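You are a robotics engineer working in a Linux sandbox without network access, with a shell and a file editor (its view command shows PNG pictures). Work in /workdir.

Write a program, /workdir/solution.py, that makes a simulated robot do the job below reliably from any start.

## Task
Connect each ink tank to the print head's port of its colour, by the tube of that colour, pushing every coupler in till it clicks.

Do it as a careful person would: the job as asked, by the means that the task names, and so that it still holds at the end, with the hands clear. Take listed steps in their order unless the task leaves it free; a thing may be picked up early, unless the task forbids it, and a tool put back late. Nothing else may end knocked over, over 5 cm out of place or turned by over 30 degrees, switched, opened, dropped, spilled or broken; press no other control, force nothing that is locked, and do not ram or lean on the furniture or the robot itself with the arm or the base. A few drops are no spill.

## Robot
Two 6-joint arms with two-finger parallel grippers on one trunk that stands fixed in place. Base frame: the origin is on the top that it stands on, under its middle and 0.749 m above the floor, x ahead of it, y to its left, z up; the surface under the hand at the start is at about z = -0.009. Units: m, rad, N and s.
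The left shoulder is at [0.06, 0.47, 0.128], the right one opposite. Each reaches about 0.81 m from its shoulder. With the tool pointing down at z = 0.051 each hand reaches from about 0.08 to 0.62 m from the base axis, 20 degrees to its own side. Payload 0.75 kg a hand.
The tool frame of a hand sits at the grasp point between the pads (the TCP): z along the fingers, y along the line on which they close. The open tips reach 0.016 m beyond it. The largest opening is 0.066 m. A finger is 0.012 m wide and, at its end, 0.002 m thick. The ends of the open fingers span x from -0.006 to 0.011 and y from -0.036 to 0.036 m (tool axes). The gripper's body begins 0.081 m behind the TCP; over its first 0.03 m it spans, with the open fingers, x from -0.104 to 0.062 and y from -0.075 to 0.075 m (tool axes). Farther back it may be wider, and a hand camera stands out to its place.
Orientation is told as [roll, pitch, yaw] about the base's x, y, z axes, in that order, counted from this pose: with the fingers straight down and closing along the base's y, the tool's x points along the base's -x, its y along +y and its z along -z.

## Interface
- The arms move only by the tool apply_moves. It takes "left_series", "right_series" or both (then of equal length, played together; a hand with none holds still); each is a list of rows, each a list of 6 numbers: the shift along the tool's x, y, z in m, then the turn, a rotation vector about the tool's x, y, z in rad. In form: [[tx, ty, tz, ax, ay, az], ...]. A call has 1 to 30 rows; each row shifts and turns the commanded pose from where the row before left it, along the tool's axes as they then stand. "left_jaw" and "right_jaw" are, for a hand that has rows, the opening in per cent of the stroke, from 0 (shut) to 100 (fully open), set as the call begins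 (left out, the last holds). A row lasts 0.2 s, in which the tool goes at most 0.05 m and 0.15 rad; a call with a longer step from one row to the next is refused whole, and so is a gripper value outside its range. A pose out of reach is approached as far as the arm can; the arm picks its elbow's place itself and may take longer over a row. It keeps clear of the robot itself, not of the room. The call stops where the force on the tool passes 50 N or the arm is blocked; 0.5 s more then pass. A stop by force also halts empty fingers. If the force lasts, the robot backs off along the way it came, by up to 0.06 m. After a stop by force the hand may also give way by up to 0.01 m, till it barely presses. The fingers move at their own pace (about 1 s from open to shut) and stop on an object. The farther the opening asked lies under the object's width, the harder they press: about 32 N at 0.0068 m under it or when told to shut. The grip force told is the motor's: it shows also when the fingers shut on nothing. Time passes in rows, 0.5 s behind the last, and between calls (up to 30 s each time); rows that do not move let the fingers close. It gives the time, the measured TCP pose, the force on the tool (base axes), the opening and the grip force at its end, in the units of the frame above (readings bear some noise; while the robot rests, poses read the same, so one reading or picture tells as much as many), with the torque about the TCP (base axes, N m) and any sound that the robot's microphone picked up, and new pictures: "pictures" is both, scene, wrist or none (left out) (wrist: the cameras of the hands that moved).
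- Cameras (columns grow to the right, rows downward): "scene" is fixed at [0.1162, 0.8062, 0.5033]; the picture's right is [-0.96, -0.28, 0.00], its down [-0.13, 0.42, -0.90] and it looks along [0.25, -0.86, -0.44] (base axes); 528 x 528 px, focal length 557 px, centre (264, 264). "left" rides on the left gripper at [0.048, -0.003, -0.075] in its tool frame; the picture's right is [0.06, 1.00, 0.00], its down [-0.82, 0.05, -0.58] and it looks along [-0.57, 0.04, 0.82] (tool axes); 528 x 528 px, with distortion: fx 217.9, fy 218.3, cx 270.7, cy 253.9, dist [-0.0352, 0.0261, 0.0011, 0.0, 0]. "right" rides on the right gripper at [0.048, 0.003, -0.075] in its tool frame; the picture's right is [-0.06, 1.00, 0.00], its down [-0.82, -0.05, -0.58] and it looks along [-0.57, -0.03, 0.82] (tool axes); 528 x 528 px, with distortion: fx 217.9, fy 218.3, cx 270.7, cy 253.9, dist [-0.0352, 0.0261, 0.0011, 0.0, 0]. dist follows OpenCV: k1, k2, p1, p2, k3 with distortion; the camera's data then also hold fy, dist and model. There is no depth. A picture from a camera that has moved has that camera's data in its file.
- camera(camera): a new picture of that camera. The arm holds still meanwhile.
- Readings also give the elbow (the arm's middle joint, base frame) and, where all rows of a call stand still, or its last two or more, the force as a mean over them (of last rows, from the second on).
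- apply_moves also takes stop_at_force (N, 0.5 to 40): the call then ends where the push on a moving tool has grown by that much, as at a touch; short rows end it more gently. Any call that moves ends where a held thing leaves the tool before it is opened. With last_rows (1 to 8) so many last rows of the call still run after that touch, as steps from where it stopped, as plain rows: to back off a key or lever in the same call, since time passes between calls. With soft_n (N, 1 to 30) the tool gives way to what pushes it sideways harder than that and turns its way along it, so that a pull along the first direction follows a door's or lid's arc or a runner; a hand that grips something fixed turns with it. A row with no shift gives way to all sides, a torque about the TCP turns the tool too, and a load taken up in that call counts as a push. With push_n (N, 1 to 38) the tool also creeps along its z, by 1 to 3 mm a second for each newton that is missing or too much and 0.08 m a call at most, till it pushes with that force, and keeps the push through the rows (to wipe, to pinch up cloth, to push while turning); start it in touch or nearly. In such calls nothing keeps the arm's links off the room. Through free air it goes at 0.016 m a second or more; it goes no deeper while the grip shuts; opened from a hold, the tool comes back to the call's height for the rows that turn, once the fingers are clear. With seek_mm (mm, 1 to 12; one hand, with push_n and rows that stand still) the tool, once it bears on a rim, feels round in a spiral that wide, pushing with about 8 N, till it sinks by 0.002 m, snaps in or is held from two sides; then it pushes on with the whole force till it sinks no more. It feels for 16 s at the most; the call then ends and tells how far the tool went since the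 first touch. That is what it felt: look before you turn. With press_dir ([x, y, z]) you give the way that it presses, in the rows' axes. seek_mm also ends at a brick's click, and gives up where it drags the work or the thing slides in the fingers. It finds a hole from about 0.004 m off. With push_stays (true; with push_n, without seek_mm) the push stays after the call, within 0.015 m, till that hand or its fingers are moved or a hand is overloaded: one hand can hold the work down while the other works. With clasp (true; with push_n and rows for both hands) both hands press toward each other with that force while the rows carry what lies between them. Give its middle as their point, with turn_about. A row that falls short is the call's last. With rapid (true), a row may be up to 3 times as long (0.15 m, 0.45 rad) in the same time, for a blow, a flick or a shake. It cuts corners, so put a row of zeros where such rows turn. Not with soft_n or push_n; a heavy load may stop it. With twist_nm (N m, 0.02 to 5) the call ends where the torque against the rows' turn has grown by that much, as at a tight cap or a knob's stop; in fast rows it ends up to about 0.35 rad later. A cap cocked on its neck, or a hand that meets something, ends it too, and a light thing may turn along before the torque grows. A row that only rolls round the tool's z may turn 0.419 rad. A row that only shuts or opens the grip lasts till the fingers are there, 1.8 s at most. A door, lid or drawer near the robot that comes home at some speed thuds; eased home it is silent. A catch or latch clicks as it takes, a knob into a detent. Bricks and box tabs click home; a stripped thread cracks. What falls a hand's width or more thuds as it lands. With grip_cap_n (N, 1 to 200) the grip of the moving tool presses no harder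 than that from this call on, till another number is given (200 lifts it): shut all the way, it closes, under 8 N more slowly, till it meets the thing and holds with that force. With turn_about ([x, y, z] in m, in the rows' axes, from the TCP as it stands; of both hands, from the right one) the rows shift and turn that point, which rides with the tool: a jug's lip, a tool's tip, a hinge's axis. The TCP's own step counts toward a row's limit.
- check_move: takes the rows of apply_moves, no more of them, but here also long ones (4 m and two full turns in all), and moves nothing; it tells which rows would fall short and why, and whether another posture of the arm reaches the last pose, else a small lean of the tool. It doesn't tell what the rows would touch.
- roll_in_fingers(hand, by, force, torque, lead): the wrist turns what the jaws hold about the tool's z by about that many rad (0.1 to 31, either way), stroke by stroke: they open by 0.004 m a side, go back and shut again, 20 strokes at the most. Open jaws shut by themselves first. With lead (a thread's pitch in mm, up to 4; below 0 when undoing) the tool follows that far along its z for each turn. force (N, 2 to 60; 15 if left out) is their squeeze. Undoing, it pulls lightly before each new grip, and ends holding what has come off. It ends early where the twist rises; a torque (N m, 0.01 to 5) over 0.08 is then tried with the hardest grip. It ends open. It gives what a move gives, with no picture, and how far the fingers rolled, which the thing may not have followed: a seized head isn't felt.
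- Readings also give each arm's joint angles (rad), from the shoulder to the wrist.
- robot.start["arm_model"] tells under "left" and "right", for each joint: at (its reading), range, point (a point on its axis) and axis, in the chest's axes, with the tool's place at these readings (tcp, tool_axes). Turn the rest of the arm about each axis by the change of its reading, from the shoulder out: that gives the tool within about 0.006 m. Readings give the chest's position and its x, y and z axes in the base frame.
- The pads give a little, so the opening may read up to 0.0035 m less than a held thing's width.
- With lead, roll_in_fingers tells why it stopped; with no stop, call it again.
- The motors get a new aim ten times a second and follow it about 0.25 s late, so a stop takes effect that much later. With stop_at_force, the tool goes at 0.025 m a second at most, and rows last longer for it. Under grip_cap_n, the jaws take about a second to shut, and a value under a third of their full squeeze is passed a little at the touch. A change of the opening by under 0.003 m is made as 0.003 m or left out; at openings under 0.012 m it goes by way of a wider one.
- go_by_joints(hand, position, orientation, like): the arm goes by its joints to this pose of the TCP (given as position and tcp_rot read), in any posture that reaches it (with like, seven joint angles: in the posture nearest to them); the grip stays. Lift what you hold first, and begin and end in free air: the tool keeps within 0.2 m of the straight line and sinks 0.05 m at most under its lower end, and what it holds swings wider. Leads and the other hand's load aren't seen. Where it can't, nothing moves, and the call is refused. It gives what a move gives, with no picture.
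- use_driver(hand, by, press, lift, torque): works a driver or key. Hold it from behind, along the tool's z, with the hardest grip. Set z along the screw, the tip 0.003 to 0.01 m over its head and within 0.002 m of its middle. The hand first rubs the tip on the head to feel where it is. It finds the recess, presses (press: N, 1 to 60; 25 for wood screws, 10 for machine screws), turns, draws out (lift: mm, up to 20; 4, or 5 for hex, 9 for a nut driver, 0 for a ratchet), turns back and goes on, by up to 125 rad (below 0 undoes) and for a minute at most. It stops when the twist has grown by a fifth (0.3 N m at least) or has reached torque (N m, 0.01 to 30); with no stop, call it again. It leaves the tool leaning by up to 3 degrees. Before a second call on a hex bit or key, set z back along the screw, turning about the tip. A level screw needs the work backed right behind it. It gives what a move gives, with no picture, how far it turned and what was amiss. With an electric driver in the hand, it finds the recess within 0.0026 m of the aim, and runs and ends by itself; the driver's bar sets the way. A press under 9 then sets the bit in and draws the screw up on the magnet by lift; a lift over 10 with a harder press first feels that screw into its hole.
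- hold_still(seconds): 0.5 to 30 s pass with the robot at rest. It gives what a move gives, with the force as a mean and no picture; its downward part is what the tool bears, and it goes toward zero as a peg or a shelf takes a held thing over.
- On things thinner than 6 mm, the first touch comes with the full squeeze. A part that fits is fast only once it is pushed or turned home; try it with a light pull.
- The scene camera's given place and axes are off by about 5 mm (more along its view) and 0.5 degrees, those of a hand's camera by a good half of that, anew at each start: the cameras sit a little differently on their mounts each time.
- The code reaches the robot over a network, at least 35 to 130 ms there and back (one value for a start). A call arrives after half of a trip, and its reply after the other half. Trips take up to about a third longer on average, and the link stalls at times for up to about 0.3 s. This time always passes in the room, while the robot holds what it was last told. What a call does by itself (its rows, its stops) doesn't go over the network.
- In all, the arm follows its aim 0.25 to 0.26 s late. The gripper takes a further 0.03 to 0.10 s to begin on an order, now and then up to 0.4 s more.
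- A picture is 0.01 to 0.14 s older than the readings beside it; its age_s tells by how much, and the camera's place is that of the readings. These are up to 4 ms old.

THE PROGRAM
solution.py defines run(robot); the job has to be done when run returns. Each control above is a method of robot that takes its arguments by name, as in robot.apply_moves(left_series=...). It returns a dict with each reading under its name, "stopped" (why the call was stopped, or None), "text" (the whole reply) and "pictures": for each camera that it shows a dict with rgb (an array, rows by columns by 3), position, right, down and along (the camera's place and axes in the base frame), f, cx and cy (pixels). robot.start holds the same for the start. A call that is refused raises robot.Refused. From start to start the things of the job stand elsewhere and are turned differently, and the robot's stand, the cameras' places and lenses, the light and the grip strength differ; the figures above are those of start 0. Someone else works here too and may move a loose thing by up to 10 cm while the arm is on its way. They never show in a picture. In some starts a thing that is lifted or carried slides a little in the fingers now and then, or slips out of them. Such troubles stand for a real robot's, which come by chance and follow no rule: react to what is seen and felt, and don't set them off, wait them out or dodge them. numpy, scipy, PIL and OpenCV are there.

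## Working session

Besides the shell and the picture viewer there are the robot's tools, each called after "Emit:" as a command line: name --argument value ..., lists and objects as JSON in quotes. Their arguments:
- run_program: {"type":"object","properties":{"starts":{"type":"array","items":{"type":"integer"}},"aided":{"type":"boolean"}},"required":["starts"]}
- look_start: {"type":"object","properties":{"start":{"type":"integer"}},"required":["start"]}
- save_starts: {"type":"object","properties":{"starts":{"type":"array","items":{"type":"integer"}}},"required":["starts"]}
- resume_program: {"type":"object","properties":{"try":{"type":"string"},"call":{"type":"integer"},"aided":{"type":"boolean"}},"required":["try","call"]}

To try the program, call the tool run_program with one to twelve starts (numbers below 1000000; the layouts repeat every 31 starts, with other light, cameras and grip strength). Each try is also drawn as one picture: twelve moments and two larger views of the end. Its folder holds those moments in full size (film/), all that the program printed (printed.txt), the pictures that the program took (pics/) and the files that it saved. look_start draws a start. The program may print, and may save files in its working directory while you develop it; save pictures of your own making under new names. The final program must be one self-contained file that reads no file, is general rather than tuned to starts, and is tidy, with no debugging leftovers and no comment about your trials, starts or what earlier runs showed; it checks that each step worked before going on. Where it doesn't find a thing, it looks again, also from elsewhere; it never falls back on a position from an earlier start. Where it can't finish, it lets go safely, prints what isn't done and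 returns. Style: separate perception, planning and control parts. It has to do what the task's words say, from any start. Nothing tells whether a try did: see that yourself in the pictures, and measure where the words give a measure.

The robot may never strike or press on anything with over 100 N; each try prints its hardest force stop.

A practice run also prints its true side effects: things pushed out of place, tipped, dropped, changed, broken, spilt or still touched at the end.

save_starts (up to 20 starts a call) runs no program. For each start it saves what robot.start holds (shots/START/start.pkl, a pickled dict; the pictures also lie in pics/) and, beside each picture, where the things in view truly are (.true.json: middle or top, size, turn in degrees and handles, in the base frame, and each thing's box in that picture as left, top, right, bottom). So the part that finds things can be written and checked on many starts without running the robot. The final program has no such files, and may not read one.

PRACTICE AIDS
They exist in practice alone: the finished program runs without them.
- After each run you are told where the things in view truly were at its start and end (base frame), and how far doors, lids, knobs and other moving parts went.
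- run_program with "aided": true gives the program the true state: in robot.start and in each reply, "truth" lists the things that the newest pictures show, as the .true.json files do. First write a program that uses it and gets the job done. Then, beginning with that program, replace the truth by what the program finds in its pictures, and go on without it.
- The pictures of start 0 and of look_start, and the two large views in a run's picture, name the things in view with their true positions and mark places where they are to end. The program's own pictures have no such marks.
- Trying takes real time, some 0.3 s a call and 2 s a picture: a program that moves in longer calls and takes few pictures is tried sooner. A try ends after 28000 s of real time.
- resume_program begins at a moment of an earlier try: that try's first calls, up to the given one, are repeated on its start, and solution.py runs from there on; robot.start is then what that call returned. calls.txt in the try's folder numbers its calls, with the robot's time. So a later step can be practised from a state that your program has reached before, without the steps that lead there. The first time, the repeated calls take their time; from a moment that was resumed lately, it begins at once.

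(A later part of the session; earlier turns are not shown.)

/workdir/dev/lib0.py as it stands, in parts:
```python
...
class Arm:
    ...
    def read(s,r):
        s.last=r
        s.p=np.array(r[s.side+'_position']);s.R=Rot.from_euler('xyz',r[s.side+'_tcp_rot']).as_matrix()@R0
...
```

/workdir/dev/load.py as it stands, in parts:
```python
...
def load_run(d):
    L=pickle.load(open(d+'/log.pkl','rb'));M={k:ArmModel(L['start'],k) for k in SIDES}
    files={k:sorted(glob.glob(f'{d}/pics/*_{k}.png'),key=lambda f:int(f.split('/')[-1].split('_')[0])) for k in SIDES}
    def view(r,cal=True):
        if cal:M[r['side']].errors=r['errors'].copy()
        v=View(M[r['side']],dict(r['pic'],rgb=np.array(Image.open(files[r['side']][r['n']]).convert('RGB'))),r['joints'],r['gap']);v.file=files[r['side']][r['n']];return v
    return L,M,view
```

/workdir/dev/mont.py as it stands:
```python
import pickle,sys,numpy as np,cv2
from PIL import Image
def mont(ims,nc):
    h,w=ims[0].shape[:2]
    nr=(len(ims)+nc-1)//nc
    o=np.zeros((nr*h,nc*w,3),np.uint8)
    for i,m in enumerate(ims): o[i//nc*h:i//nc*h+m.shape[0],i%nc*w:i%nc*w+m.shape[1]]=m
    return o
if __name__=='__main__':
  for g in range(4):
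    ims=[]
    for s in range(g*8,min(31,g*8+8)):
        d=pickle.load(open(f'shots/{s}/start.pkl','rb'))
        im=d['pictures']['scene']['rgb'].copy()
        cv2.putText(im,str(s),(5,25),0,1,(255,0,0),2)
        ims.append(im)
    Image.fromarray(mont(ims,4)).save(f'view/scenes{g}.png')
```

```bash
cd /workdir && cat src/50_control.py src/60_job.py
```

```text
# ------------------------------------------------------------------- control

STIFFNESS = np.array([86.0, 180.0, 230.0, 21.0, 76.0, 20.0])
FRICTION_BAND = np.array([0.002, 0.014, 0.008, 0.003, 0.002, 0.001])


class Arm:
    """Moves one arm along true poses and keeps its latest readings.

    The joints are soft and stick, so the aim that the motors are given has to
    run ahead of where they are, by `lead`, which is at most the friction band.
    """

    def __init__(self, robot, side):
        self.robot, self.side = robot, side
        self.model = ArmModel(robot.start, side)
        self.band = FRICTION_BAND.copy()
        self.lead = np.zeros(6)
        self.sounds = []
        self._take(robot.start)

    def _take(self, reply):
        self.reply = reply
        self.joints = self.model.joints_in(reply)
        self.gap = reply[self.side + "_finger_gap"]
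        self.force = np.array(reply[self.side + "_wrist_force"])
        self.sounds += [line for line in reply["text"].splitlines() if line.startswith("heard")]

    def heard(self, sound):
        return any(sound in line for line in self.sounds)

    @property
    def tool(self):
        return self.model.true_tool(self.joints)

    def look(self):
        picture = self.robot.camera(camera=self.side)["pictures"][self.side]
        record_view(self, picture)  # dev
        return View(self.model, picture, self.joints, self.gap)

    def _rows(self, aims):
        frames = self.model.read_tool(np.vstack([self.joints + self.lead, aims]))
        return np.array([step_between(a, b) for a, b in zip(frames, frames[1:])])

    def _within_row_limits(self, aims):
        rows = self._rows(aims)
        counts = 1 + np.maximum(np.linalg.norm(rows[:, :3], axis=1) // 0.048, np.linalg.norm(rows[:, 3:], axis=1) // 0.145)
        return np.vstack([np.linspace(before, aim, int(count) + 1)[1:]
                          for before, aim, count in zip([self.joints + self.lead, *aims], aims, counts)])

    def allows(self, path):
        """Asks the robot whether it could follow a path without meeting itself."""
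        picks = np.linspace(0, len(path) - 1, min(len(path), 30)).round().astype(int)
        reply = self.robot.check_move(**{self.side + "_series": self._rows(np.array(path)[picks]).tolist()})
        if "short" in reply["text"] or not _NV.get("chk"): _NV["chk"] = 1; log("    check:", reply["text"][:300])  # dev
        return "short by" not in reply["text"]

    def play(self, aims, gap=None, **options):
        """Gives the motors one aim for each row; tells whether all were played."""
        if gap is not None:
            options[self.side + "_jaw"] = float(np.clip(100 * gap / FULL_GAP, 0, 100))
        aims = self._within_row_limits(aims)
        for first in range(0, len(aims), 30):
            part = aims[first:first + 30]
            self._take(self.robot.apply_moves(**{self.side + "_series": self._rows(part).tolist()}, **options))
            self.lead = part[-1] - self.joints
            record_move(self)  # dev
            if self.reply["stopped"] or "out of reach" in self.reply["text"]:
                self.lead = np.zeros(6)
                return False
        return True

    def follow(self, path, gap=None, free=True):
        """Follows joint angles, leading each joint by its friction.

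        In `free` air any miss is put down to drift of the aim, so the next move makes up for it.
        """
        aims, reached, lead = [], self.joints, self.lead
        for joints in path:
            moves = np.abs(joints - reached) > 0.001
            lead = np.where(moves, self.band * np.sign(joints - reached), lead)
            reached = np.where(moves, joints, reached)
            aims.append(reached + lead)
        done = self.play(np.array(aims + aims[-1:]), gap)
        if done and free:
            self.lead = lead
        return done

    def travel(self, goal, pace=0.02, free=True):
        """Goes to a true pose in a straight line."""
        path = tool_line(self.model, self.joints, goal, pace)
        return path is not None and self.follow(path, free=free)

    def settle(self, goal, pace, tolerance):
        """Goes to a true pose and corrects what is left over."""
        for _ in range(3):
            self.travel(goal, pace)
            if np.linalg.norm(self.tool[:3, 3] - goal[:3, 3]) < tolerance:
                return True
        return False

    def set_gap(self, gap):
        self.play([self.joints + self.lead], gap)
        self.lead = np.clip(self.lead, -self.band, self.band)

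    def rise(self, height):
        """Draws the fingers up in their own plane."""
        sideways = self.tool[:3, 1]
        self.travel(shifted(self.tool, height * unit(UP - sideways * sideways[2])), 0.012)

    def take(self, grip, coupler, width):
        """Picks up a lying coupler from above it; gives its pose in the tool's axes, or None."""
        goal = grip.tool(coupler)
        self.settle(grip.tool(coupler, 0.02), 0.01, 0.0015)
        self.travel(goal, 0.006)
        log("    down", sd(step_between(goal, self.tool)), self.force)  # dev
        if self.tool[2, 3] - goal[2, 3] > 0.0015:
            self.travel(goal, 0.003)
            log("    down2", sd(step_between(goal, self.tool)), self.force)  # dev
        if self.tool[2, 3] - goal[2, 3] < 0.009:
            self.set_gap(0.0)
            held = grip.held(self.tool, coupler)
            log("    gap", self.gap, "%.4f" % width, self.reply[self.side + "_gripper_force"])  # dev
            if abs(self.gap - width) < 0.003:
                self.rise(HOVER)
                return held
            self.set_gap(GRIP_GAP + 0.004)
        self.rise(HOVER)
        return None

    def lay_down(self, goal):
        self.travel(goal, 0.008)
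        self.set_gap(GRIP_GAP + 0.004)
        self.rise(HOVER)

    def press(self, nose, nose_in_tool, forces):
        """Aims a held nose at a pose and adds a force to each row, given in that pose's axes.

        The arm is far softer sideways than along its reach, so a plain push would
        go askew. Each joint is wound up by just what the force asks of it instead.
        """
        joints = self.model.joints_for(nose @ inverse(nose_in_tool), self.joints)
        tool, jacobian = self.model.jacobian(joints + self.model.errors[:6])
        advance = np.linalg.solve(jacobian, np.r_[nose[:3, 0], 0, 0, 0])
        forces = np.asarray(forces, float) @ nose[:3, :3].T
        torques = np.hstack([forces, np.cross(tool[:3, :3] @ nose_in_tool[:3, 3], forces)]) @ jacobian
        return self.play(joints + self.band * np.clip(advance / 0.3, -1, 1) + torques / STIFFNESS)

    def push_in(self, port, held, scale, force):
        """Feels a held coupler into the port and pushes; tells whether it clicked."""
        self.settle(tool_at_port(port, held, scale, -0.003), 0.005, 0.0012)
        log("    mouth", sd(step_between(port, self.tool @ nose_of(held, scale))))  # dev
        t0 = self.reply["t"]  # dev
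        known = len(self.sounds)
        self.play([self.joints + self.lead] * 2, seek_mm=4, push_n=force, press_dir=held[:3, 0].tolist())
        log("    pushed", force, sd(step_between(port, self.tool @ nose_of(held, scale))), "%.1f" % (self.reply["t"] - t0), self.sounds[known:])  # dev
        return any("snap" in line or "click" in line for line in self.sounds[known:])


# ----------------------------------------------------------------------- job

# Poses as x, y, z, heading and tilt (degrees) for the left hand; mirrored for the right.
PARKING = (0.3, 0.47, 0.24, 0, 0)
PANEL_SEARCH = ((0.26, 0.21, 0.22, -7, 48), (0.27, 0.1, 0.24, -10, 45), (0.28, 0.32, 0.24, 5, 42),
                (0.22, 0.18, 0.26, 0, 35))
TABLE_SEARCH = ((0.27, 0.14, 0.19, -80, 10), (0.27, 0.3, 0.19, -90, 5), (0.2, 0.25, 0.19, 0, -10),
                (0.24, 0.2, 0.19, 80, 0), (0.28, 0.36, 0.2, 110, 5), (0.31, 0.46, 0.21, 80, 15),
                (0.31, 0.32, 0.22, 0, 18))


def mirrored(side, x, y, z, heading, tilt):
    return pose([x, SIDES[side] * y, z], hand_rotation(SIDES[side] * heading * DEG, tilt * DEG))


class Job:
    """Keeps track of the eight tube ends, each named by its side and ink."""

    def __init__(self, robot):
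        self.arms = {side: Arm(robot, side) for side in SIDES}
        self.survey = Survey([arm.model for arm in self.arms.values()])
        self.loose = {}
        self.plugged = set()
        self.setbacks = Counter()

    # What is known

    def open_ends(self):
        return [end for end in itertools.product(SIDES, INKS) if end not in self.plugged]

    def station(self, side):
        return max(self.survey.stations, key=lambda station: SIDES[side] * station.shape[1])

    def port(self, end):
        return self.station(end[0]).port(end[1])

    def planner(self, side):
        room = Room(self.survey, [self.port(end) for end in self.plugged])
        return Planner(self.arms[side].model, room, self.survey.table)

    def couplers_in(self, view, ink, doubt):
        room = self.planner("left").room
        return find_couplers(view, ink, self.survey.rest_height, self.survey.scale, doubt,
                             lambda places: (places[:, 0] > -0.04) & room.in_sight(view.camera[:3, 3], places))

    def note_couplers(self, views):
        """Updates where the loose ends lie; gives those that were seen."""
        middle = np.mean([self.station(side).shape[1] for side in SIDES])
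        best = {}
        for view, ink in itertools.product(views, INKS):
            sides = [side for side in SIDES if (side, ink) not in self.plugged]
            for fit in self.couplers_in(view, ink, 0.002) if sides else ():
                end = max(sides, key=lambda side: SIDES[side] * (fit.frame[1, 3] - middle)), ink
                known = end in self.loose and np.linalg.norm(self.loose[end][:3, 3] - fit.frame[:3, 3]) < 0.03
                merit = fit.merit - np.linalg.norm(view.local(fit.frame[:3, 3]))
                if (known or fit.merit > 0.8 or end not in self.loose) and merit > best.get(end, (-1,))[0]:
                    best[end] = merit, resting_pose(view, fit, self.survey.rest_height)
        self.loose.update({end: frame for end, (_, frame) in best.items()})
        log("    saw", " ".join("%s%s(%d,%d,%d,%d|%.2f)" % (e[0][0], e[1][0], *mm(f[:3, 3] - UP * self.survey.rest_height), dg(heading_of(f)), m) for e, (m, f) in sorted(best.items())))  # dev
        return set(best)

    # Moving about

    def go(self, side, goal, gap=None, held=None):
        arm = self.arms[side]
        for _ in range(2):
            path = None if goal is None else self.planner(side).route(arm.joints, goal, max(arm.gap, gap or 0), held)
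            if path is None:
                log("    no route", side, None if goal is None else mm(goal[:3, 3]))  # dev
                return False
            if arm.follow(path, gap):
                return True
            if held is not None:
                break
        return False

    def look_from(self, side, goal):
        return self.arms[side].look() if self.go(side, goal, FULL_GAP) else None

    def park(self, side):
        goal = mirrored(side, *PARKING)
        if np.linalg.norm(self.arms[side].tool[:3, 3] - goal[:3, 3]) > 0.03:
            self.go(side, goal)

    def make_way_for(self, side):
        self.park(other_side(side))

    # Looking

    def look_over_table(self, side, offset=(0, 0, 0)):
        self.make_way_for(side)
        views = [self.look_from(side, shifted(mirrored(side, *entry), offset)) for entry in TABLE_SEARCH]
        return [view for view in views if view]

    def find_station(self, side):
        """Looks till a row of ports on this side is known, and then at it from all round."""
        views = []

        def look(goal):
            view = self.look_from(side, goal)
            if view:
                views.append(view)
                self.survey.add_discs(view, find_discs(view))
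                self.survey.solve()

        self.make_way_for(side)
        for entry in PANEL_SEARCH:
            look(mirrored(side, *entry))
            if len(self.survey.stations) >= 2:
                break
        for angle, distance in ((0, 0.16), (-35, 0.13), (15, 0.1)) if self.survey.stations else ():
            look(self.planner(side).panel_vantage(self.station(side).frame, SIDES[side] * angle * DEG, distance))
        return views

    def survey_table(self):
        views = []
        for side in SIDES:
            tag("panel")  # dev
            views += self.find_station(side)
            tag("table")  # dev
            views += self.look_over_table(side)
        if len(self.survey.stations) < 2:
            return False
        for doubt in (0.01, 0.003):
            self.survey.forget_sightings()
            for view in views:
                view.place()
                self.survey.add_discs(view, find_discs(view))
                for ink in INKS:
                    for fit in self.couplers_in(view, ink, doubt):
                        if fit.support > 0.85 and fit.merit > 0.85:
                            self.survey.add_coupler(view, ink, fit.frame[:3, 3])
            self.survey.solve()
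        for view in views:
            view.place()
        log_survey(self.survey)  # dev
        self.note_couplers(views)
        return True

    def find_again(self, end):
        """Looks where an end last lay, and farther round if it is gone; gives the view."""
        side = end[0]
        for attempt in range(3):
            if end not in self.loose or attempt == 2:
                self.loose.pop(end, None)
                shift = 0.03 * (self.setbacks[end] % 3 - 1)
                if end not in self.note_couplers(self.look_over_table(side, (shift, shift, 0))):
                    return None
            goal = self.planner(side).table_vantage(self.loose[end][:3, 3], attempt + self.setbacks[end])
            view = self.look_from(side, goal)
            if view and end in self.note_couplers([view]):
                return view
        return None

    def inspect(self, side):
        """Takes back every end on this side that is not seen seated in its port."""
        self.make_way_for(side)
        tag("inspect")  # dev
        view = self.look_from(side, self.planner(side).panel_vantage(self.station(side).frame, 0.0, 0.12))
        for end in [end for end in self.plugged if end[0] == side] if view else ():
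            if not is_seated(view, end[1], self.port(end), self.survey.scale):
                self.plugged.remove(end)

    # Working

    def urgency(self, end):
        """Tubes go from the panels backward, so that none is laid over a loose end."""
        def from_panel(which):
            return -carry(inverse(self.port(which)), self.loose[which][:3, 3])[0] if which in self.loose else 0.3

        mate = other_side(end[0]), end[1]
        tube = -0.05 if mate in self.plugged else (from_panel(end) + from_panel(mate)) / 2
        return 0.3 * (from_panel(end) < 0.09) - tube - 0.1 * from_panel(end) - 0.12 * max(self.setbacks[end] - 1, 0)

    def spots_for(self, end, coupler, view):
        mate = other_side(end[0]), end[1]
        anchor = self.port(mate)[:3, 3] if mate in self.plugged else None
        return self.planner(end[0]).handy_spots(coupler, lambda points: view.clutter(points, end[1]), anchor)

    def hover_over(self, end, spots):
        """Brings the hand over an end, ready to take it; gives the grip, or None."""
        side = end[0]
        arm, planner = self.arms[side], self.planner(side)
        for _ in range(3):
            coupler = self.loose[end]
            for grip in itertools.islice(planner.grips(coupler, self.port(end), self.survey.scale, spots), 25):
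                path = planner.route(arm.joints, grip.tool(coupler), GRIP_GAP)
                if path is not None and arm.allows(path):
                    break
            else:
                log("    no grip")  # dev
                return None
            log("    grip", dg(grip.tilt), dg(grip.lean), grip.backward, "clear", mm(planner.clearance(grip.tool(coupler))))  # dev
            if abs(arm.gap - GRIP_GAP) > 0.002:
                arm.set_gap(GRIP_GAP)
            if not self.go(side, grip.tool(coupler, HOVER)) or end not in self.note_couplers([arm.look()]):
                return None
            moved = step_between(coupler, self.loose[end])
            if np.linalg.norm(moved[:3]) < 0.02 and abs(moved[5]) < 0.4 and planner.can_take(grip, self.loose[end], -0.001):
                return grip
        return None

    def check_hold(self, end, held):
        """The held coupler's pose by a new picture, or None if it has slipped away; and the view."""
        arm = self.arms[end[0]]
        view = arm.look()
        return (measure_held(view, end[1], held, self.survey.scale) if arm.gap > 0.011 else None), view

    def set_down(self, side, held, spots):
        """Lays a held coupler on a handy spot, or else where the hand is."""
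        arm = self.arms[side]
        tag("down")  # dev
        if arm.gap < 0.003:
            arm.set_gap(GRIP_GAP)
            return
        goal = self.planner(side).spot_for(arm.tool, held, spots)
        log("    set down", None if goal is None else (mm((goal @ held)[:3, 3]), dg(heading_of(goal @ held))))  # dev
        if goal is None or not self.go(side, shifted(goal, UP * 0.02), held=held):
            lowest = carry(arm.tool, hand_points(GRIP_GAP, held))[:, 2].min()
            goal = shifted(arm.tool, UP * (self.survey.table + 0.004 - lowest))
        arm.lay_down(goal)

    def plug(self, end, held):
        """Carries a held coupler to its port and pushes it home; tells whether it clicked."""
        side, ink = end
        arm, scale = self.arms[side], self.survey.scale
        port = self.planner(side).port_roll(self.port(end), held, scale)
        log("    roll", dg(step_between(self.port(end), port)[3]))  # dev
        if not self.go(side, tool_at_port(port, held, scale, -STANDOFF), held=held):
            return False
        for force in (25, 34, 38):
            measured, view = self.check_hold(end, held)
            if measured is None:
                return False
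            disc = fit_disc(view, ink, port, self.station(side).shape[5], [2e-4, 0.003, 0.003, 1e-4, 1e-4, 1e-4],
                            (6, 3, 2), measured)
            log("    disc", sd(step_between(port, disc.frame)), disc.seen, "%.2f %.2f" % (disc.support, disc.error))  # dev
            mouth = disc.frame if disc.support > 0.7 and disc.seen >= 12 else port
            if arm.push_in(mouth, measured, scale, force):
                arm.set_gap(GRIP_GAP + 0.002)
                arm.travel(shifted(arm.tool, mouth[:3, :3] @ [-0.006, 0, 0.03]), 0.006)
                tag("seated"); is_seated(arm.look(), ink, mouth, scale)  # dev
                return True
            arm.look()  # dev
            arm.settle(tool_at_port(mouth, measured, scale, -STANDOFF), 0.004, 0.005)
        return False

    def work_on(self, end):
        """Takes an end to its port, or to where it can be taken better."""
        side = end[0]
        arm, scale = self.arms[side], self.survey.scale
        self.make_way_for(side)
        tag("find")  # dev
        view = self.find_again(end)
        if view is None:
            return
        spots = self.spots_for(end, self.loose[end], view)
        tag("hover")  # dev
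        grip = self.hover_over(end, spots)
        tag("take")  # dev
        taken = arm.take(grip, self.loose[end], 2 * scale * BODY_HALF[1]) if grip else None
        if taken is None:
            return
        held, _ = self.check_hold(end, taken)
        tag("plug")  # dev
        ready = held is not None and grip.can_plug and self.planner(side).can_plug(arm.tool, held, self.port(end), scale)
        if ready and self.plug(end, taken):
            self.plugged.add(end)
            del self.loose[end]
        else:
            held = taken if held is None else held
            self.set_down(side, held, spots)
            self.loose[end] = level_pose([*arm.tool[:2, 3], self.survey.rest_height], heading_of(arm.tool @ held))

    def connect(self):
        if not self.survey_table():
            return
        for _ in range(40):
            ends = [end for end in self.open_ends() if self.setbacks[end] < 6]
            if not ends:
                return
            end = max(ends, key=self.urgency)
            log("==", end, "t %.0f" % max(a.reply["t"] for a in self.arms.values()), "views", _NV["left"], _NV["right"])  # dev
            self.work_on(end)
            self.setbacks[end] += end not in self.plugged
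            if not self.open_ends() or any(arm.heard("pop") for arm in self.arms.values()):
                for side in (end[0], other_side(end[0])):
                    self.inspect(side)
                    self.arms[side].sounds.clear()

    def finish(self):
        """Lets go, takes the hands away and tells what is left undone."""
        for side in SIDES:
            self.park(side)
        for side, ink in self.open_ends():
            print(f"Not done: the {ink} tube is not connected to the {'tank' if side == 'left' else 'print head'}.")


def run(robot):
    job = Job(robot)
    try:
        job.connect()
    finally:
        dump(robot, stations=[(s.order, s.shape) for s in job.survey.stations], general=job.survey.general, plugged=job.plugged)  # dev
        job.finish()
```

```bash
cd /workdir && cat dev/build.py dev/devlib.py dev/load.py dev/v.py dev/m10.py; ls dev runs shots | tr '\n' ' '
```

```text
import sys,glob
fs=sorted(glob.glob('/workdir/src/*.py'))
if sys.argv[1:]==['final']:
    out=''.join(l for f in fs for l in open(f) if not l.rstrip().endswith('# dev'))
else:
    out=''.join(open(f).read() for f in fs[:1]+['/workdir/dev/devlib.py']+fs[1:]+sys.argv[1:])
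compile(out,'solution.py','exec');open('/workdir/solution.py','w').write(out);print(len(out.splitlines()),'lines')
import pickle as _pk, time as _time, os as _os
np.set_printoptions(precision=1, suppress=True, linewidth=200)
DRAW = []
def log(*a):
    with open('log.txt', 'a') as f: print(*a, file=f)
def mm(x): return np.round(np.asarray(x) * 1000, 1)
def dg(x): return np.round(np.asarray(x) / DEG, 1)
def sd(s): return f'{mm(s[:3])} {dg(s[3:])}'
REC = []
TAG = ['']
_NV = {'left': 0, 'right': 0}
def tag(t): TAG[0] = t
def _truth(reply): return [t for t in reply.get('truth', []) if 'coupler' in t['name'] or 'tube' in t['name']]
def record_view(arm, picture):
    _NV[arm.side] += 1
    DRAW.clear()
    REC.append(dict(kind='view', tag=TAG[0], side=arm.side, n=_NV[arm.side], pic={k: v for k, v in picture.items() if k != 'rgb'}, joints=arm.joints, gap=arm.gap, errors=arm.model.errors.copy(), truth=_truth(arm.reply), t=arm.reply['t']))
def record_move(arm):
    import re
    r = arm.reply
    extra = [l for l in r['text'].split('\n') if not re.match(r'(t:|left_|right_|chest|(left|right) joints allow)', l)]
    show = [l for l in extra if not re.search('stops so far|heard: snap|sank and bears|went since', l)]
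    if show: log('   !', r['t'], arm.side, TAG[0], show)
    REC.append(dict(kind='move', tag=TAG[0], side=arm.side, joints=arm.joints, aim=arm.joints+arm.lead, gap=arm.gap, force=arm.force, truth=_truth(r), t=r['t'], extra=extra))
def dump(robot, **more):
    st = {k: v for k, v in robot.start.items() if k != 'pictures'}
    st['pictures'] = {c: {k: v for k, v in p.items() if k != 'rgb'} for c, p in robot.start['pictures'].items()}
    _pk.dump(dict(start=st, rec=REC, **more), open('log.pkl', 'wb'))
def log_survey(S):
    m = S._misses()
    log('survey', len(S.stations), len(S.marks), len(m), 'med %.2f' % np.median(np.linalg.norm(m, axis=1)), 'out', (np.linalg.norm(m, axis=1) > 5).sum(), 'table', mm(S.table), 'scale %.3f' % S.scale)
    for st in S.stations: log('   st', mm(st.shape[:3] - [0, 0, S.table]), dg(st.shape[3]), mm(st.shape[4]), st.shape[5].round(3))
import glob,pickle,sys,time,json
sys.path.insert(0,'/workdir/dev')
from mont import mont
from PIL import Image
_fs=sorted(glob.glob('/workdir/src/*.py'))
for _f in _fs[:1]+['/workdir/dev/devlib.py']+_fs[1:]: exec(compile(open(_f).read(),_f,'exec'))
log=print
def drawn(view,Z=1,box=None,only=None):
    im=view.rgb.clip(0,255).astype(np.uint8)
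    x0,y0,x1,y1=box or (0,0,528,528)
    im=np.array(Image.fromarray(im).crop((x0,y0,x1,y1)).resize(((x1-x0)*Z,(y1-y0)*Z),Image.BICUBIC))
    for v,e,f,m in (only or DRAW):
        if v is view:
            for p,g in zip(e,f): cv2.circle(im,tuple(((p-[x0,y0]+.5)*Z).astype(int).tolist()),1 if Z>2 else 0,(0,255,0) if g else (255,0,0),-1)
    return im
def save(ims,nc): Image.fromarray(mont(ims,nc)).save('/workdir/view/m.png')
def load_run(d):
    L=pickle.load(open(d+'/log.pkl','rb'));M={k:ArmModel(L['start'],k) for k in SIDES}
    files={k:sorted(glob.glob(f'{d}/pics/*_{k}.png'),key=lambda f:int(f.split('/')[-1].split('_')[0])) for k in SIDES}
    def view(r,cal=True):
        if cal:M[r['side']].errors=r['errors'].copy()
        v=View(M[r['side']],dict(r['pic'],rgb=np.array(Image.open(files[r['side']][r['n']]).convert('RGB'))),r['joints'],r['gap']);v.file=files[r['side']][r['n']];return v
    return L,M,view
# usage: v.py run nc size [box=x0,y0,x1,y1] l12 r40-45 f3 ...
import sys,glob,numpy as np,cv2
from PIL import Image
sys.path.insert(0,'/workdir/dev')
from mont import mont
d='/workdir/runs/'+sys.argv[1];nc=int(sys.argv[2]);S=int(sys.argv[3]);box=None;ims=[]
for a in sys.argv[4:]:
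    if a.startswith('box='):box=tuple(map(int,a[4:].split(','))) if a[4:] else None;continue
    if '_start' in a:d='/workdir/runs/'+a;continue
    fs=sorted(glob.glob(d+'/film/*')) if a[0]=='f' else sorted(glob.glob(d+'/pics/*_%s.png'%dict(l='left',r='right',s='scene')[a[0]]),key=lambda f:int(f.split('/')[-1].split('_')[0]))
    r=[int(x) for x in a[1:].replace('~','_').split('-')] if a[1]!='~' else [-int(a[2:])]
    for n in range(r[0],r[-1]+1):
        im=Image.open(fs[n]).convert('RGB');im=im.crop(box) if box else im
        im=np.array(im.resize((S,int(S*im.size[1]/im.size[0])),Image.BICUBIC));cv2.putText(im,d.split('start')[-1]+' '+a[0]+str(n),(5,16),0,.55,(255,0,0),2);ims.append(im)
H=max(i.shape[0] for i in ims);ims=[np.pad(i,((0,H-i.shape[0]),(0,0),(0,0))) for i in ims]
Image.fromarray(mont(ims,nc)).save('/workdir/view/m.png')

def push_test(self, port, held, scale, force):
    N=nose_of(held,scale)
    def where():return step_between(port,self.tool@N)
    def ref(ahead):return port@pose(where()[:3]+[ahead,0,0])
    def F():return np.round(-self.force@port[:3,:3])
    for y,z in ((0,0),(1.5,0),(-1.5,0),(0,1.5),(0,-1.5),(2.5,0),(-2.5,0),(0,2.5),(0,-2.5),(0,0),(0,0),(0,0)):
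        P=port@pose([0,y/1000,z/1000]);push_test.n=getattr(push_test,'n',0)+1
        self.settle(tool_at_port(P,held,scale,-.003),.004,.001)
        self.travel(tool_at_port(P,held,scale,.001),.002,False);a=where()
        self.press(ref(.002),N,[[f,0,0] for f in (1,2,4,6,8,8)]);b=where();fb=F()
        self.press(ref(.002),N,[[8,0,f] for f in (4,4,-4,-4,6,6,-6,-6,0,0)]);c=where()
        log('peck',y,z,mm(a[:3]),sd(b),sd(c),fb)
        if push_test.n>9 and c[0]>.003:break
        self.press(ref(0),N,[[f,0,0] for f in (6,4,2,0)])
        self.travel(tool_at_port(P,held,scale,-.012),.003)
    push_test.n=0;last=8;k=len(self.sounds)
    for f in (13,18,23,28,33,38,0):
        self.press(ref(.002 if f else 0),N,[[g,0,0] for g in np.linspace(last,f,5 if f else 12)[1:]]+[[f,0,0]]);last=f
        log('push',f,sd(where()),F(),self.sounds[k:],[t['centre'] for t in _truth(self.reply) if 'coupler' in t['name'] and np.linalg.norm(t['centre']-port[:3,3])<.035])
    return True
Arm.push_in=push_test
def run(robot):
    job=Job(robot)
    try:
        job.survey_table()
        for end in (('right','yellow'),('left','cyan')):
            for k in range(3):
                if end not in job.plugged:log('==',end);job.work_on(end)
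    finally:dump(robot)
dev: an1.py an2.py an3.py an4.py an5.py build.py cal007.pkl camerr.py col.py crop.py devlib.py fing.py kin.py lib0.py load.py m.py m1.py m10.py m2.py m3.py m4.py m5.py m6.py m7.py m8.py m9.py mont.py rect.py t1.py t2.py t3.py t4.py t5.py truth.py v.py  runs: 003_start0 004_start0 004_start1 004_start9 005_start0 006_start0 007_start0 007_start14 007_start18 007_start22 007_start24 007_start26 007_start5 007_start9 008_start0 009_start0 010_start0 011_start0 011_start20 012_start0 013_start0 013_start20  shots: 0 1 10 11 12 13 14 15 16 17 18 19 2 20 21 22 23 24 25 26 27 28 29 3 30 4 5 6 7 8 9 
```

```bash
cd /workdir && ls runs/013*/ && head -c 6000 runs/013_start0/log.txt
```

```text
runs/013_start0/:
calls.txt
film
film.png
log.pkl
log.txt
pics
printed.txt
solution.py

runs/013_start20/:
calls.txt
film
film.png
log.pkl
log.txt
pics
printed.txt
solution.py
survey 2 8 91 med 0.55 out 1 table -6.3 scale 0.975
   st [472.6 244.6  49.2] -4.4 54.2 0.996
   st [449.4 -53.8  49.2] -4.5 44.3 0.993
    saw lb(275,249,0,50|1.11) lc(379,336,0,47|1.11) lm(232,323,0,74|1.13) ly(373,289,0,112|1.07) rb(227,-257,0,-107|1.12) rc(295,-110,0,-38|1.03) rm(106,-138,0,-61|1.00) ry(341,-187,0,-111|1.13)
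== ('right', 'yellow')
    saw rc(295,-110,0,-39|0.92) ry(341,-187,0,-111|1.15)
    check: every row is in reach
    grip 20.0 0.0 False clear 25.3
    saw ry(341,-186,0,-111|1.27)
    down [-0.1  0.9  1. ] [ 0.  -0.  -0.1] [1.  1.7 2.2]
    gap 0.0146 0.0150 32.1
    held [-0.   0.5 -0.2] [-0.1 -0.5 -0.4] 1.00 0.25
    roll 8.0
    held [ 0.   0.6 -0.4] [ 0.3 -0.3 -0.7] 0.95 0.29
    disc [-0.   0.1 -0.3] [-0. -0. -0.] 17 1.00 0.14
peck 0 0 [-0.5  0.9  1. ] [3.9 0.3 1.1] [-0.5 -0.4  0.5] [8.2 0.  1.1] [-0.2 -0.3  0.5] [17.  7.  8.]
   ! 165.7 right plug ['stopped in row 3 (right hand): the force on the tool passed its limit at 57 N (the readings are from after the stop); the commanded pose is now the measured one']
peck 1.5 0 [ 6.8 -0.9  2. ] [ 6.9 -0.2  1.8] [-0.4  0.   0.4] [10.1 -0.1  1.6] [-0.7 -0.9  0.4] [24.  7. -0.]
   ! 176.5 right plug ['stopped in row 3 (right hand): the force on the tool passed its limit at 50 N (the readings are from after the stop); the commanded pose is now the measured one']
   ! 179.8 right plug ['stopped in row 5 (right hand): the force on the tool passed its limit at 58 N (the readings are from after the stop); the commanded pose is now the measured one']
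peck -1.5 0 [ 9.5 -0.7  1.7] [ 9.8 -0.3  1.4] [-0.6 -0.   0.3] [11.7  0.5  0.8] [-0.6 -0.6  0.3] [27. 12. -1.]
   ! 189.5 right plug ['stopped in row 9 (right hand): the force on the tool passed its limit at 50 N (the readings are from after the stop); the commanded pose is now the measured one']
   ! 192.5 right plug ['stopped in row 5 (right hand): the force on the tool passed its limit at 50 N (the readings are from after the stop); the commanded pose is now the measured one']
peck 0 1.5 [10.6 -1.   1.9] [10.3 -0.4  1.4] [-0.4  0.  -0. ] [10.3 -0.2  1.4] [-0.9 -0.3  0.4] [10. -5.  7.]
   ! 203.0 right plug ['stopped in row 5 (right hand): the force on the tool passed its limit at 50 N (the readings are from after the stop); the commanded pose is now the measured one']
   ! 207.5 right plug ['stopped in row 4 (right hand): the force on the tool passed its limit at 50 N (the readings are from after the stop); the commanded pose is now the measured one']
peck 0 -1.5 [10.1 -0.6  1.9] [10.1 -0.   1.7] [-0.6  0.1  0.3] [10.9  0.2  1.5] [-0.7 -0.4  0.2] [24.  4. -1.]
   ! 221.6 right plug ['stopped in row 3 (right hand): the force on the tool passed its limit at 60 N (the readings are from after the stop); the commanded pose is now the measured one']
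peck 2.5 0 [ 9.3 -0.9  2.2] [ 9.5 -0.1  1.9] [-0.4 -0.   0.1] [10.1  0.2  2. ] [-0.5 -0.3  0.1] [26. 12. -1.]
   ! 232.8 right plug ['stopped in row 4 (right hand): the force on the tool passed its limit at 50 N (the readings are from after the stop); the commanded pose is now the measured one']
   ! 236.1 right plug ['stopped in row 5 (right hand): the force on the tool passed its limit at 58 N (the readings are from after the stop); the commanded pose is now the measured one']
peck -2.5 0 [ 9.  -0.6  2.5] [ 9.2 -0.2  2.1] [-0.5 -0.1  0.4] [9.7 0.2 2. ] [-0.9 -0.3  0.4] [24.  8.  0.]
   ! 246.1 right plug ['stopped in row 9 (right hand): the force on the tool passed its limit at 50 N (the readings are from after the stop); the commanded pose is now the measured one']
   ! 249.0 right plug ['stopped in row 5 (right hand): the force on the tool passed its limit at 50 N (the readings are from after the stop); the commanded pose is now the measured one']
peck 0 2.5 [ 9.  -0.9  2.5] [ 9.1 -0.5  2.2] [-0.5 -0.4  0.2] [ 9.1 -0.4  2.2] [-0.6 -0.5  0.3] [  5. -14.   4.]
   ! 259.9 right plug ['stopped in row 6 (right hand): the force on the tool passed its limit at 50 N (the readings are from after the stop); the commanded pose is now the measured one']
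   ! 264.5 right plug ['stopped in row 5 (right hand): the force on the tool passed its limit at 50 N (the readings are from after the stop); the commanded pose is now the measured one']
peck 0 -2.5 [ 8.6 -1.   2.2] [ 8.8 -0.2  2.1] [-0.3 -0.1  0.3] [ 9.2 -0.1  2. ] [-0.8 -0.4  0.2] [19.  0.  1.]
   ! 276.9 right plug ['stopped in row 3 (right hand): the force on the tool passed its limit at 52 N (the readings are from after the stop); the commanded pose is now the measured one']
peck 0 0 [ 8.8 -0.9  2.3] [ 8.6 -0.5  2.1] [-0.6  0.2  0.3] [ 8.7 -0.3  2. ] [-1.1  0.1  0.5] [  8. -10.   6.]
push 13 [ 9.1 -0.   1.9] [-1.5 -0.6  0.8] [21. -5. -0.] [] [[0.438, 0.015, 0.041]]
push 18 [8.9 0.2 2.2] [-2.4 -1.7  1.6] [27. -2.  5.] [] [[0.438, 0.015, 0.04]]
   ! 288.9 right plug ['stopped in row 5 (right hand): the arm was blocked; the commanded pose is now the measured one']
push 23 [8.9 0.3 2.5] [-3.2 -2.7  2. ] [ 3.  3. -4.] [] [[0.438, 0.015, 0.04]]
   ! 290.4 right plug ['stopped in row 5 (right hand): the arm was blocked; the commanded pose is now the measured one']
push 28 [9.4 1.3 2.8] [-3.1 -3.6  1.8] [ 1.  2. -3.] [] [[0.439, 0.015, 0.04]]
   ! 292.0 right plug ['stopped in row 5 (right hand): the arm was blocked; the commanded pose is now the measured one']
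push 33 [9.7 1.6 3.6] [-3.7 -4.3  2.4] [4. 7. 5.] [] [[0.439, 0.015, 0.041]]
   ! 293.5 right plug ['stopped in row 5 (right hand): the force on the tool passed its limit at 55 N (the readings are from after the stop); the commanded pose is now the measured one']
push 38 [10.1  1.8  3.8] [-4.2 -5.2  2.5] [3. 4. 0.] [] [[0.439, 0.015, 0.041]]
   ! 295.0 right plug ['stopped in row 5 (right hand): the arm was blocked; the commanded pose is now the measured one']
push 0 [10.1  1.8  4. ] [-4.3 -5.9  2.7] [3. 7. 1.] [] [[0.439, 0.015, 0.04]]
    seat yellow [-1.9  0.3  0.8] [-4.6 -0.4  0.3] 0.90 0.45 52
== ('left', 'cyan')
    saw lb(275,249,0,
```

```bash
cd /workdir && (sed -n '/left., .cyan/,$p' runs/013_start0/log.txt; cat runs/013_start20/log.txt) | grep -v "saw\|check" | sed 's/(the readings are from after the stop); the commanded pose is now the measured one//; s/; the commanded pose is now the measured one//' | cut -c1-150 | head -90
```

```text
== ('left', 'cyan')
    grip 20.0 0.0 False clear 42.5
    down [-0.3 -0.8 -0.1] [-0.2 -0.   0.3] [ 1.4 -1.8  3.7]
    gap 0.0146 0.0150 32.3
    held [-0.6  0.3  0.5] [-0.4 -1.1 -0.2] 1.00 0.37
    roll 0.0
    held [-1.1  0.1  0.8] [-0.3 -0.3 -0.1] 0.98 0.30
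    disc [-0.   0.1  0.4] [ 0. -0.  0.] 15 1.00 0.15
peck 0 0 [ 0.3 -0.  -0.4] [ 5.7 -0.3  0.7] [ 0.2 -0.7 -0.5] [10.4 -0.5  0.6] [ 0.3 -0.3 -0.4] [12.  2.  3.]
   ! 337.4 left plug ['heard: pop']
peck 1.5 0 [0.  0.9 0.2] [ 5.5 -0.5  0.8] [ 0.  -0.2 -0.7] [ 9.4 -0.3  0.6] [ 0.  -0.  -0.2] [11.  3.  4.]
peck -1.5 0 [-0.7 -1.9 -0.5] [ 5.1 -0.3  0.7] [ 0.  -0.3 -0.1] [ 9.8 -0.4  0.4] [-0.  -0.2 -0.2] [10. -1.  2.]
peck 0 1.5 [ 0.7 -0.3  0.7] [ 6.1 -0.5  0.4] [ 0.2 -0.4 -0.6] [ 9.9 -0.4  0.5] [ 0.2 -0.3 -0.2] [11.  2.  4.]
peck 0 -1.5 [-0.4 -0.7 -1.3] [-0.4 -1.  -1.3] [ 0.3  0.7 -0.1] [-0.2 -1.  -1.4] [ 0.2  0.7 -0.4] [ 32.  -1. -10.]
peck 2.5 0 [-1.1  2.3  0. ] [ 3.4 -0.2  0.3] [ 0.1 -0.5 -0.8] [ 7.8 -0.3  0.1] [ 0.2 -0.3 -0.6] [10.  4.  5.]
peck -2.5 0 [-1.2 -3.8 -0.3] [-1.3 -4.  -0.5] [-0.   0.7  0.2] [-1.1 -3.6 -1.5] [0.2 0.7 0.2] [28. -3. -4.]
peck 0 2.5 [-0.4 -0.7  1.7] [ 4.  -0.5  0.1] [ 0.3 -0.2 -0.5] [ 8.2 -0.4  0.1] [ 0.3 -0.3 -0.2] [12.  1.  5.]
peck 0 -2.5 [ 0.5 -0.9 -0.8] [ 4.4 -0.2  0.1] [ 0.1 -0.3 -0.3] [ 7.1 -0.3 -0.2] [-0.  -0.3 -0.3] [11. -1.  5.]
peck 0 0 [ 0.7 -0.1  0. ] [ 5.  -0.4  0.1] [ 0.3 -0.3 -0.4] [ 8.3 -0.5  0. ] [ 0.2 -0.3 -0.4] [11.  2.  4.]
push 13 [12.4 -0.6  0.1] [ 0.1 -0.4 -0.3] [23.  2.  2.] ['heard: snap'] [[0.461, 0.329, 0.04]]
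push 18 [12.7 -0.8  0. ] [ 0.3  0.1 -0.2] [45.  1. -3.] ['heard: snap'] [[0.461, 0.329, 0.04]]
   ! 445.5 left plug ['stopped in row 4 (left hand): the force on the tool passed its limit at 50 N ']
push 23 [12.6 -0.3  0.1] [ 0.5  0.1 -0.2] [-1. -0. -1.] ['heard: snap'] [[0.461, 0.329, 0.04]]
   ! 446.6 left plug ['stopped in row 3 (left hand): the force on the tool passed its limit at 50 N ']
push 28 [12.9 -0.5  0.2] [ 0.7 -0.  -0.7] [ 1. -0. -3.] ['heard: snap'] [[0.461, 0.329, 0.04]]
   ! 447.8 left plug ['stopped in row 3 (left hand): the force on the tool passed its limit at 50 N ']
push 33 [13.8 -0.5  0.3] [ 0.7 -0.2 -0.7] [-4.  1. -1.] ['heard: snap'] [[0.461, 0.329, 0.04]]
   ! 449.0 left plug ['stopped in row 4 (left hand): the force on the tool passed its limit at 50 N ']
push 38 [14.7 -0.6  0.3] [ 0.9 -0.4 -0.8] [-4.  1. -2.] ['heard: snap'] [[0.461, 0.329, 0.04]]
   ! 450.2 left plug ['stopped in row 4 (left hand): the force on the tool passed its limit at 50 N ']
push 0 [15.6 -0.7  0.6] [ 0.9 -0.6 -0.9] [ 1. -1. -2.] ['heard: snap'] [[0.461, 0.329, 0.04]]
    seat cyan [-1.5 -0.2  0.6] [ 0.8  0.5 -0. ] 0.71 0.26 41
survey 2 8 106 med 0.76 out 2 table -0.2 scale 0.967
   st [393.2 209.2  48.5] 3.8 54.0 0.989
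   st [413.4 -90.9  48. ] 3.8 44.5 0.99
== ('right', 'yellow')
    grip 20.0 0.0 False clear 42.5
    down [ 0.1  0.7 -1.1] [-0.  -0.1  0.4] [0.2 1.2 8.2]
    gap 0.0147 0.0149 26.3
    held [-1.4  0.1  1.4] [ 0.4 -0.3 -0.9] 1.00 0.28
    roll 0.0
    held [-2.   0.2  1.9] [ 0.1  0.4 -0.8] 1.00 0.35
    disc [-0.   0.1  0.6] [ 0. -0. -0.] 14 1.00 0.14
peck 0 0 [-0.9 -0.5  1.9] [ 4.5 -1.1  1.9] [-0.6 -0.3  0.4] [ 8.3 -1.2  2.4] [-0.7 -0.3  0.3] [18.  5.  4.]
   ! 150.8 right plug ['heard: pop']
peck 1.5 0 [-4.4  5.  -0.5] [-4.3  5.6 -1.7] [-0.5  0.3  0.4] [-4.3  7.1 -5.6] [-0.9 -0.1  0.4] [26.  8.  0.]
peck -1.5 0 [-1.6 -0.7  2.6] [ 4.3 -1.5  2.6] [-0.4 -0.8  0.4] [ 5.3 -1.4  2.5] [-0.7 -0.7  0.4] [19.  6.  4.]
peck 0 1.5 [-0.  -0.8  2.3] [ 4.8 -1.6  2.3] [-0.7 -0.7  0.4] [ 9.2 -1.4  1.4] [-0.6 -0.8  0.5] [21.  9.  1.]
   ! 188.6 right plug ['heard: pop']
peck 0 -1.5 [-4.7  2.  -3.2] [-4.5  2.2 -3.3] [-0.1  0.2 -0.1] [-4.3  2.5 -7.6] [-0.9 -0.1  0.4] [23.  3. -3.]
peck 2.5 0 [-4.3  6.  -1.9] [-4.5  6.5 -3.1] [-0.5  0.3 -0.3] [-4.3  6.8 -9.3] [-1.4 -0.1  0.4] [24.  1. -2.]
peck -2.5 0 [-2.  -0.9  1.6] [ 2.1 -1.9  2.5] [-0.7 -0.6  1. ] [ 3.1 -1.7  3.3] [-0.7 -0.1  0.7] [16.  3.  8.]
peck 0 2.5 [-1.1 -0.7  3.4] [ 3.1 -1.3  3.2] [-0.5 -0.2  0.7] [ 4.7 -1.1  2.5] [-0.4 -0.2  0.8] [21.  9. -0.]
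peck 0 -2.5 [-4.3  3.2 -2.3] [-4.4  2.6 -2.3] [-0.2  0.1  0.1] [-4.2  2.8 -2.6] [-0.8 -0.2  0.7] [26.  6. -1.]
peck 0 0 [-0.  -0.5  2.6] [ 3.6 -1.5  2.6] [-0.4 -0.4  0.7] [ 5.5 -1.7  2.7] [-0.8 -0.5  0.3] [18.  6.  3.]
push 13 [ 8.5 -1.8  2.8] [-1.2 -1.   0.9] [28.  4.  4.] ['heard: snap'] [[0.404, -0.025, 0.049]]
push 18 [10.5 -1.8  2.7] [-1.8 -1.5  1.3] [39.  9.  5.] ['heard: snap'] [[0.405, -0.024, 0.049]]
   ! 261.0 right plug ['stopped in row 5 (right hand): the arm was blocked']
push 23 [16.5  0.6  4.5] [-2.2 -2.9  1.9] [-4. -7. -4.] ['heard: snap'] [[0.405, -0.024, 0.049]]
   ! 262.4 right plug ['stopped in row 5 (right hand): the force on the tool passed its limit at 50 N ']
push 28 [16.5  0.6  4.4] [-3.1 -2.8  1.6] [-3. -7. -7.] ['heard: snap'] [[0.405, -0.024, 0.049]]
   ! 263.8 right plug ['stopped in row 5 (right hand): the force on the tool passed its limit at 58 N ']
push 33 [16.6  0.6  4.5] [-3.1 -3.3  1.5] [-2. -6. -6.] ['heard: snap'] [[0.405, -0.024, 0.049]]
   ! 265.1 right plug ['stopped in row 4 (right hand): the force on the tool passed its limit at 58 N ']
push 38 [16.7  0.9  4.7] [-3.7 -4.   1.5] [-3. -8. -6.] ['heard: snap'] [[0.405, -0.024, 0.048]]
   ! 266.5 right plug ['stopped in row 4 (right hand): the force on the tool passed its limit at 52 N ']
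push 0 [16.7  0.8  4.6] [-3.7 -4.2  1.5] [ -6. -11.  -6.] ['heard: snap'] [[0.405, -0.024, 0.048]]
    seat yellow [-3.6  0.1  1.6] [-2.8 -1.6  1.4] 0.82 0.33 45
== ('left', 'cyan')
    grip 20.0 0.0 False clear 34.7
    down [ 0.1 -0.3 -0.4] [-0.1 -0.1  0.2] [ 1.2 -1.3  2.4]
    gap 0.0147 0.0149 26.0
    held [-0.5  0.1  0.1] [-0.6 -0.1 -0.1] 1.00 0.31
    roll 0.0
    held [-0.8  0.   0.3] [-0.2  0.7  0.1] 1.00 0.34
    disc [0.  0.1 0.3] [ 0.  0. -0.] 15 1.00 0.07
peck 0 0 [0.8 0.1 0.9] [ 6.2 -0.   1.1] [ 0.2 -0.7 -0.4] [9.6 0.2 0.9] [ 0.2 -0.5 -0.5] [15. -1.  2.]
peck 1.5 0 [-0.6  0.8  0.1] [4.6 0.4 0.5] [ 0.3 -0.8 -0.9] [8.3 0.4 0.8] [ 0.1 -0.5 -0.8] [13. -1.  5.]
peck -1.5 0 [-2.  -2.2 -0.2] [5.2 0.2 0.4] [ 0.7 -0.5 -0.6] [8.3 0.3 0.7] [ 0.5 -0.2 -0.7] [12. -3.  3.]
peck 0 1.5 [0.3 0.3 1.3] [5.6 0.3 1.3] [ 0.4 -0.5 -0.8] [9.9 0.3 0.9] [ 0.3 -0.6 -0.7] [13.  1.  5.]
   ! 350.8 left plug ['heard: pop']
peck 0 -1.5 [-1.6 -0.7 -1.5] [-0.7 -0.2 -0.8] [ 0.3  0.3 -0.2] [6.6 0.2 0.6] [ 0.6 -0.6 -0.7] [26. -3. -7.]
peck 2.5 0 [-0.2  1.  -0.4] [5.7 0.2 0.5] [ 0.3 -1.2 -0.9] [10.6  0.1  0.7] [ 0.4 -0.9 -0.6] [13.  0.  2.]
   ! 373.9 left plug ['heard: pop']
peck -2.5 0 [-2.  -3.2 -1.9] [-2.  -3.3 -2.3] [-0.2  0.7  0.2] [-1.6 -2.9 -6.4] [ 0.8  0.7 -0.3] [27. -3. -5.]
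peck 0 2.5 [-0.2 -0.1  1.2] [5.3 0.3 1. ] [ 0.4 -0.7 -0.9] [8.3 0.1 1. ] [ 0.2 -0.5 -0.8] [9. 1. 4.]
peck 0 -2.5 [-1.6 -0.5 -3.7] [-1.7 -1.1 -4.2] [-0.   0.3  0.1] [-1.5 -0.7 -8.2] [ 0.6  0.5 -0.4] [29. -4. -4.]
peck 0 0 [ 0.2  0.3 -0.1] [6.1 0.  0.6] [ 0.2 -0.8 -0.8] [9.9 0.2 0.8] [ 0.3 -0.6 -0.8] [12. -1.  3.]
push 13 [12.3  0.2  0.9] [ 0.4 -0.5 -1. ] [34. -3. -1.] ['heard: snap'] [[0.382, 0.29, 0.048]]
push 18 [15.  -0.3  1.1] [ 0.8 -0.8 -1.1] [38. -2. -2.] ['heard: snap'] [[0.382, 0.29, 0.049]]
```

```bash
cd /workdir && python - <<'E'
exec(open('dev/load.py').read())
for d in ('013_start20','011_start0'):
    L,M,view=load_run('runs/'+d)
    print(d,[(r['side'][0]+str(r['n'])) for r in L['rec'] if r['kind']=='view' and r['tag']=='plug'])
import json
for s in (0,20):
    T=json.load(open(glob.glob(f'shots/{s}/pics/*scene.true.json')[0]))
    T=T if isinstance(T,list) else T.get('things',T)
    for t in T:
        if 'coupler' in t['name'] and 'cyan' in t['name'] or 'rack' in t['name'] or 'head' in t['name']: print(s,{k:v for k,v in t.items() if k!='box'})
E
```

```text
013_start20 ['r15', 'l15']
011_start0 ['l15', 'r21', 'r22', 'r23', 'r24', 'r25', 'r26', 'l20', 'r30', 'r35', 'r36', 'r37', 'r38', 'r39', 'l25', 'r44', 'r45', 'r46', 'r47', 'r48', 'l30', 'r53', 'r54', 'r55', 'r56', 'r57', 'r58', 'r91', 'r92', 'r93', 'r94', 'r95', 'r96', 'r100', 'r101', 'r102', 'r103', 'r104']
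0 {'name': 'cyan coupler', 'centre': [0.374, 0.341, -0.001], 'size': [0.016, 0.016, 0.049], 'yaw': 8.0, 'tilt': 90, 'foot_top_z': [-0.009, 0.007]}
0 {'name': 'cyan coupler', 'centre': [0.294, -0.111, -0.001], 'size': [0.016, 0.016, 0.049], 'yaw': -38.0, 'tilt': 89, 'foot_top_z': [-0.009, 0.008]}
20 {'name': 'cyan coupler', 'centre': [0.282, 0.297, 0.007], 'size': [0.016, 0.016, 0.049], 'yaw': 81.0, 'tilt': 90, 'foot_top_z': [-0.001, 0.015]}
20 {'name': 'cyan coupler', 'centre': [0.297, -0.232, 0.007], 'size': [0.016, 0.016, 0.049], 'yaw': 86.0, 'tilt': 90, 'foot_top_z': [-0.001, 0.015]}
```

```bash
cd /workdir && python dev/v.py 013_start20 3 528 r15 l15 011_start0 r100
```

```text
(no output)
```

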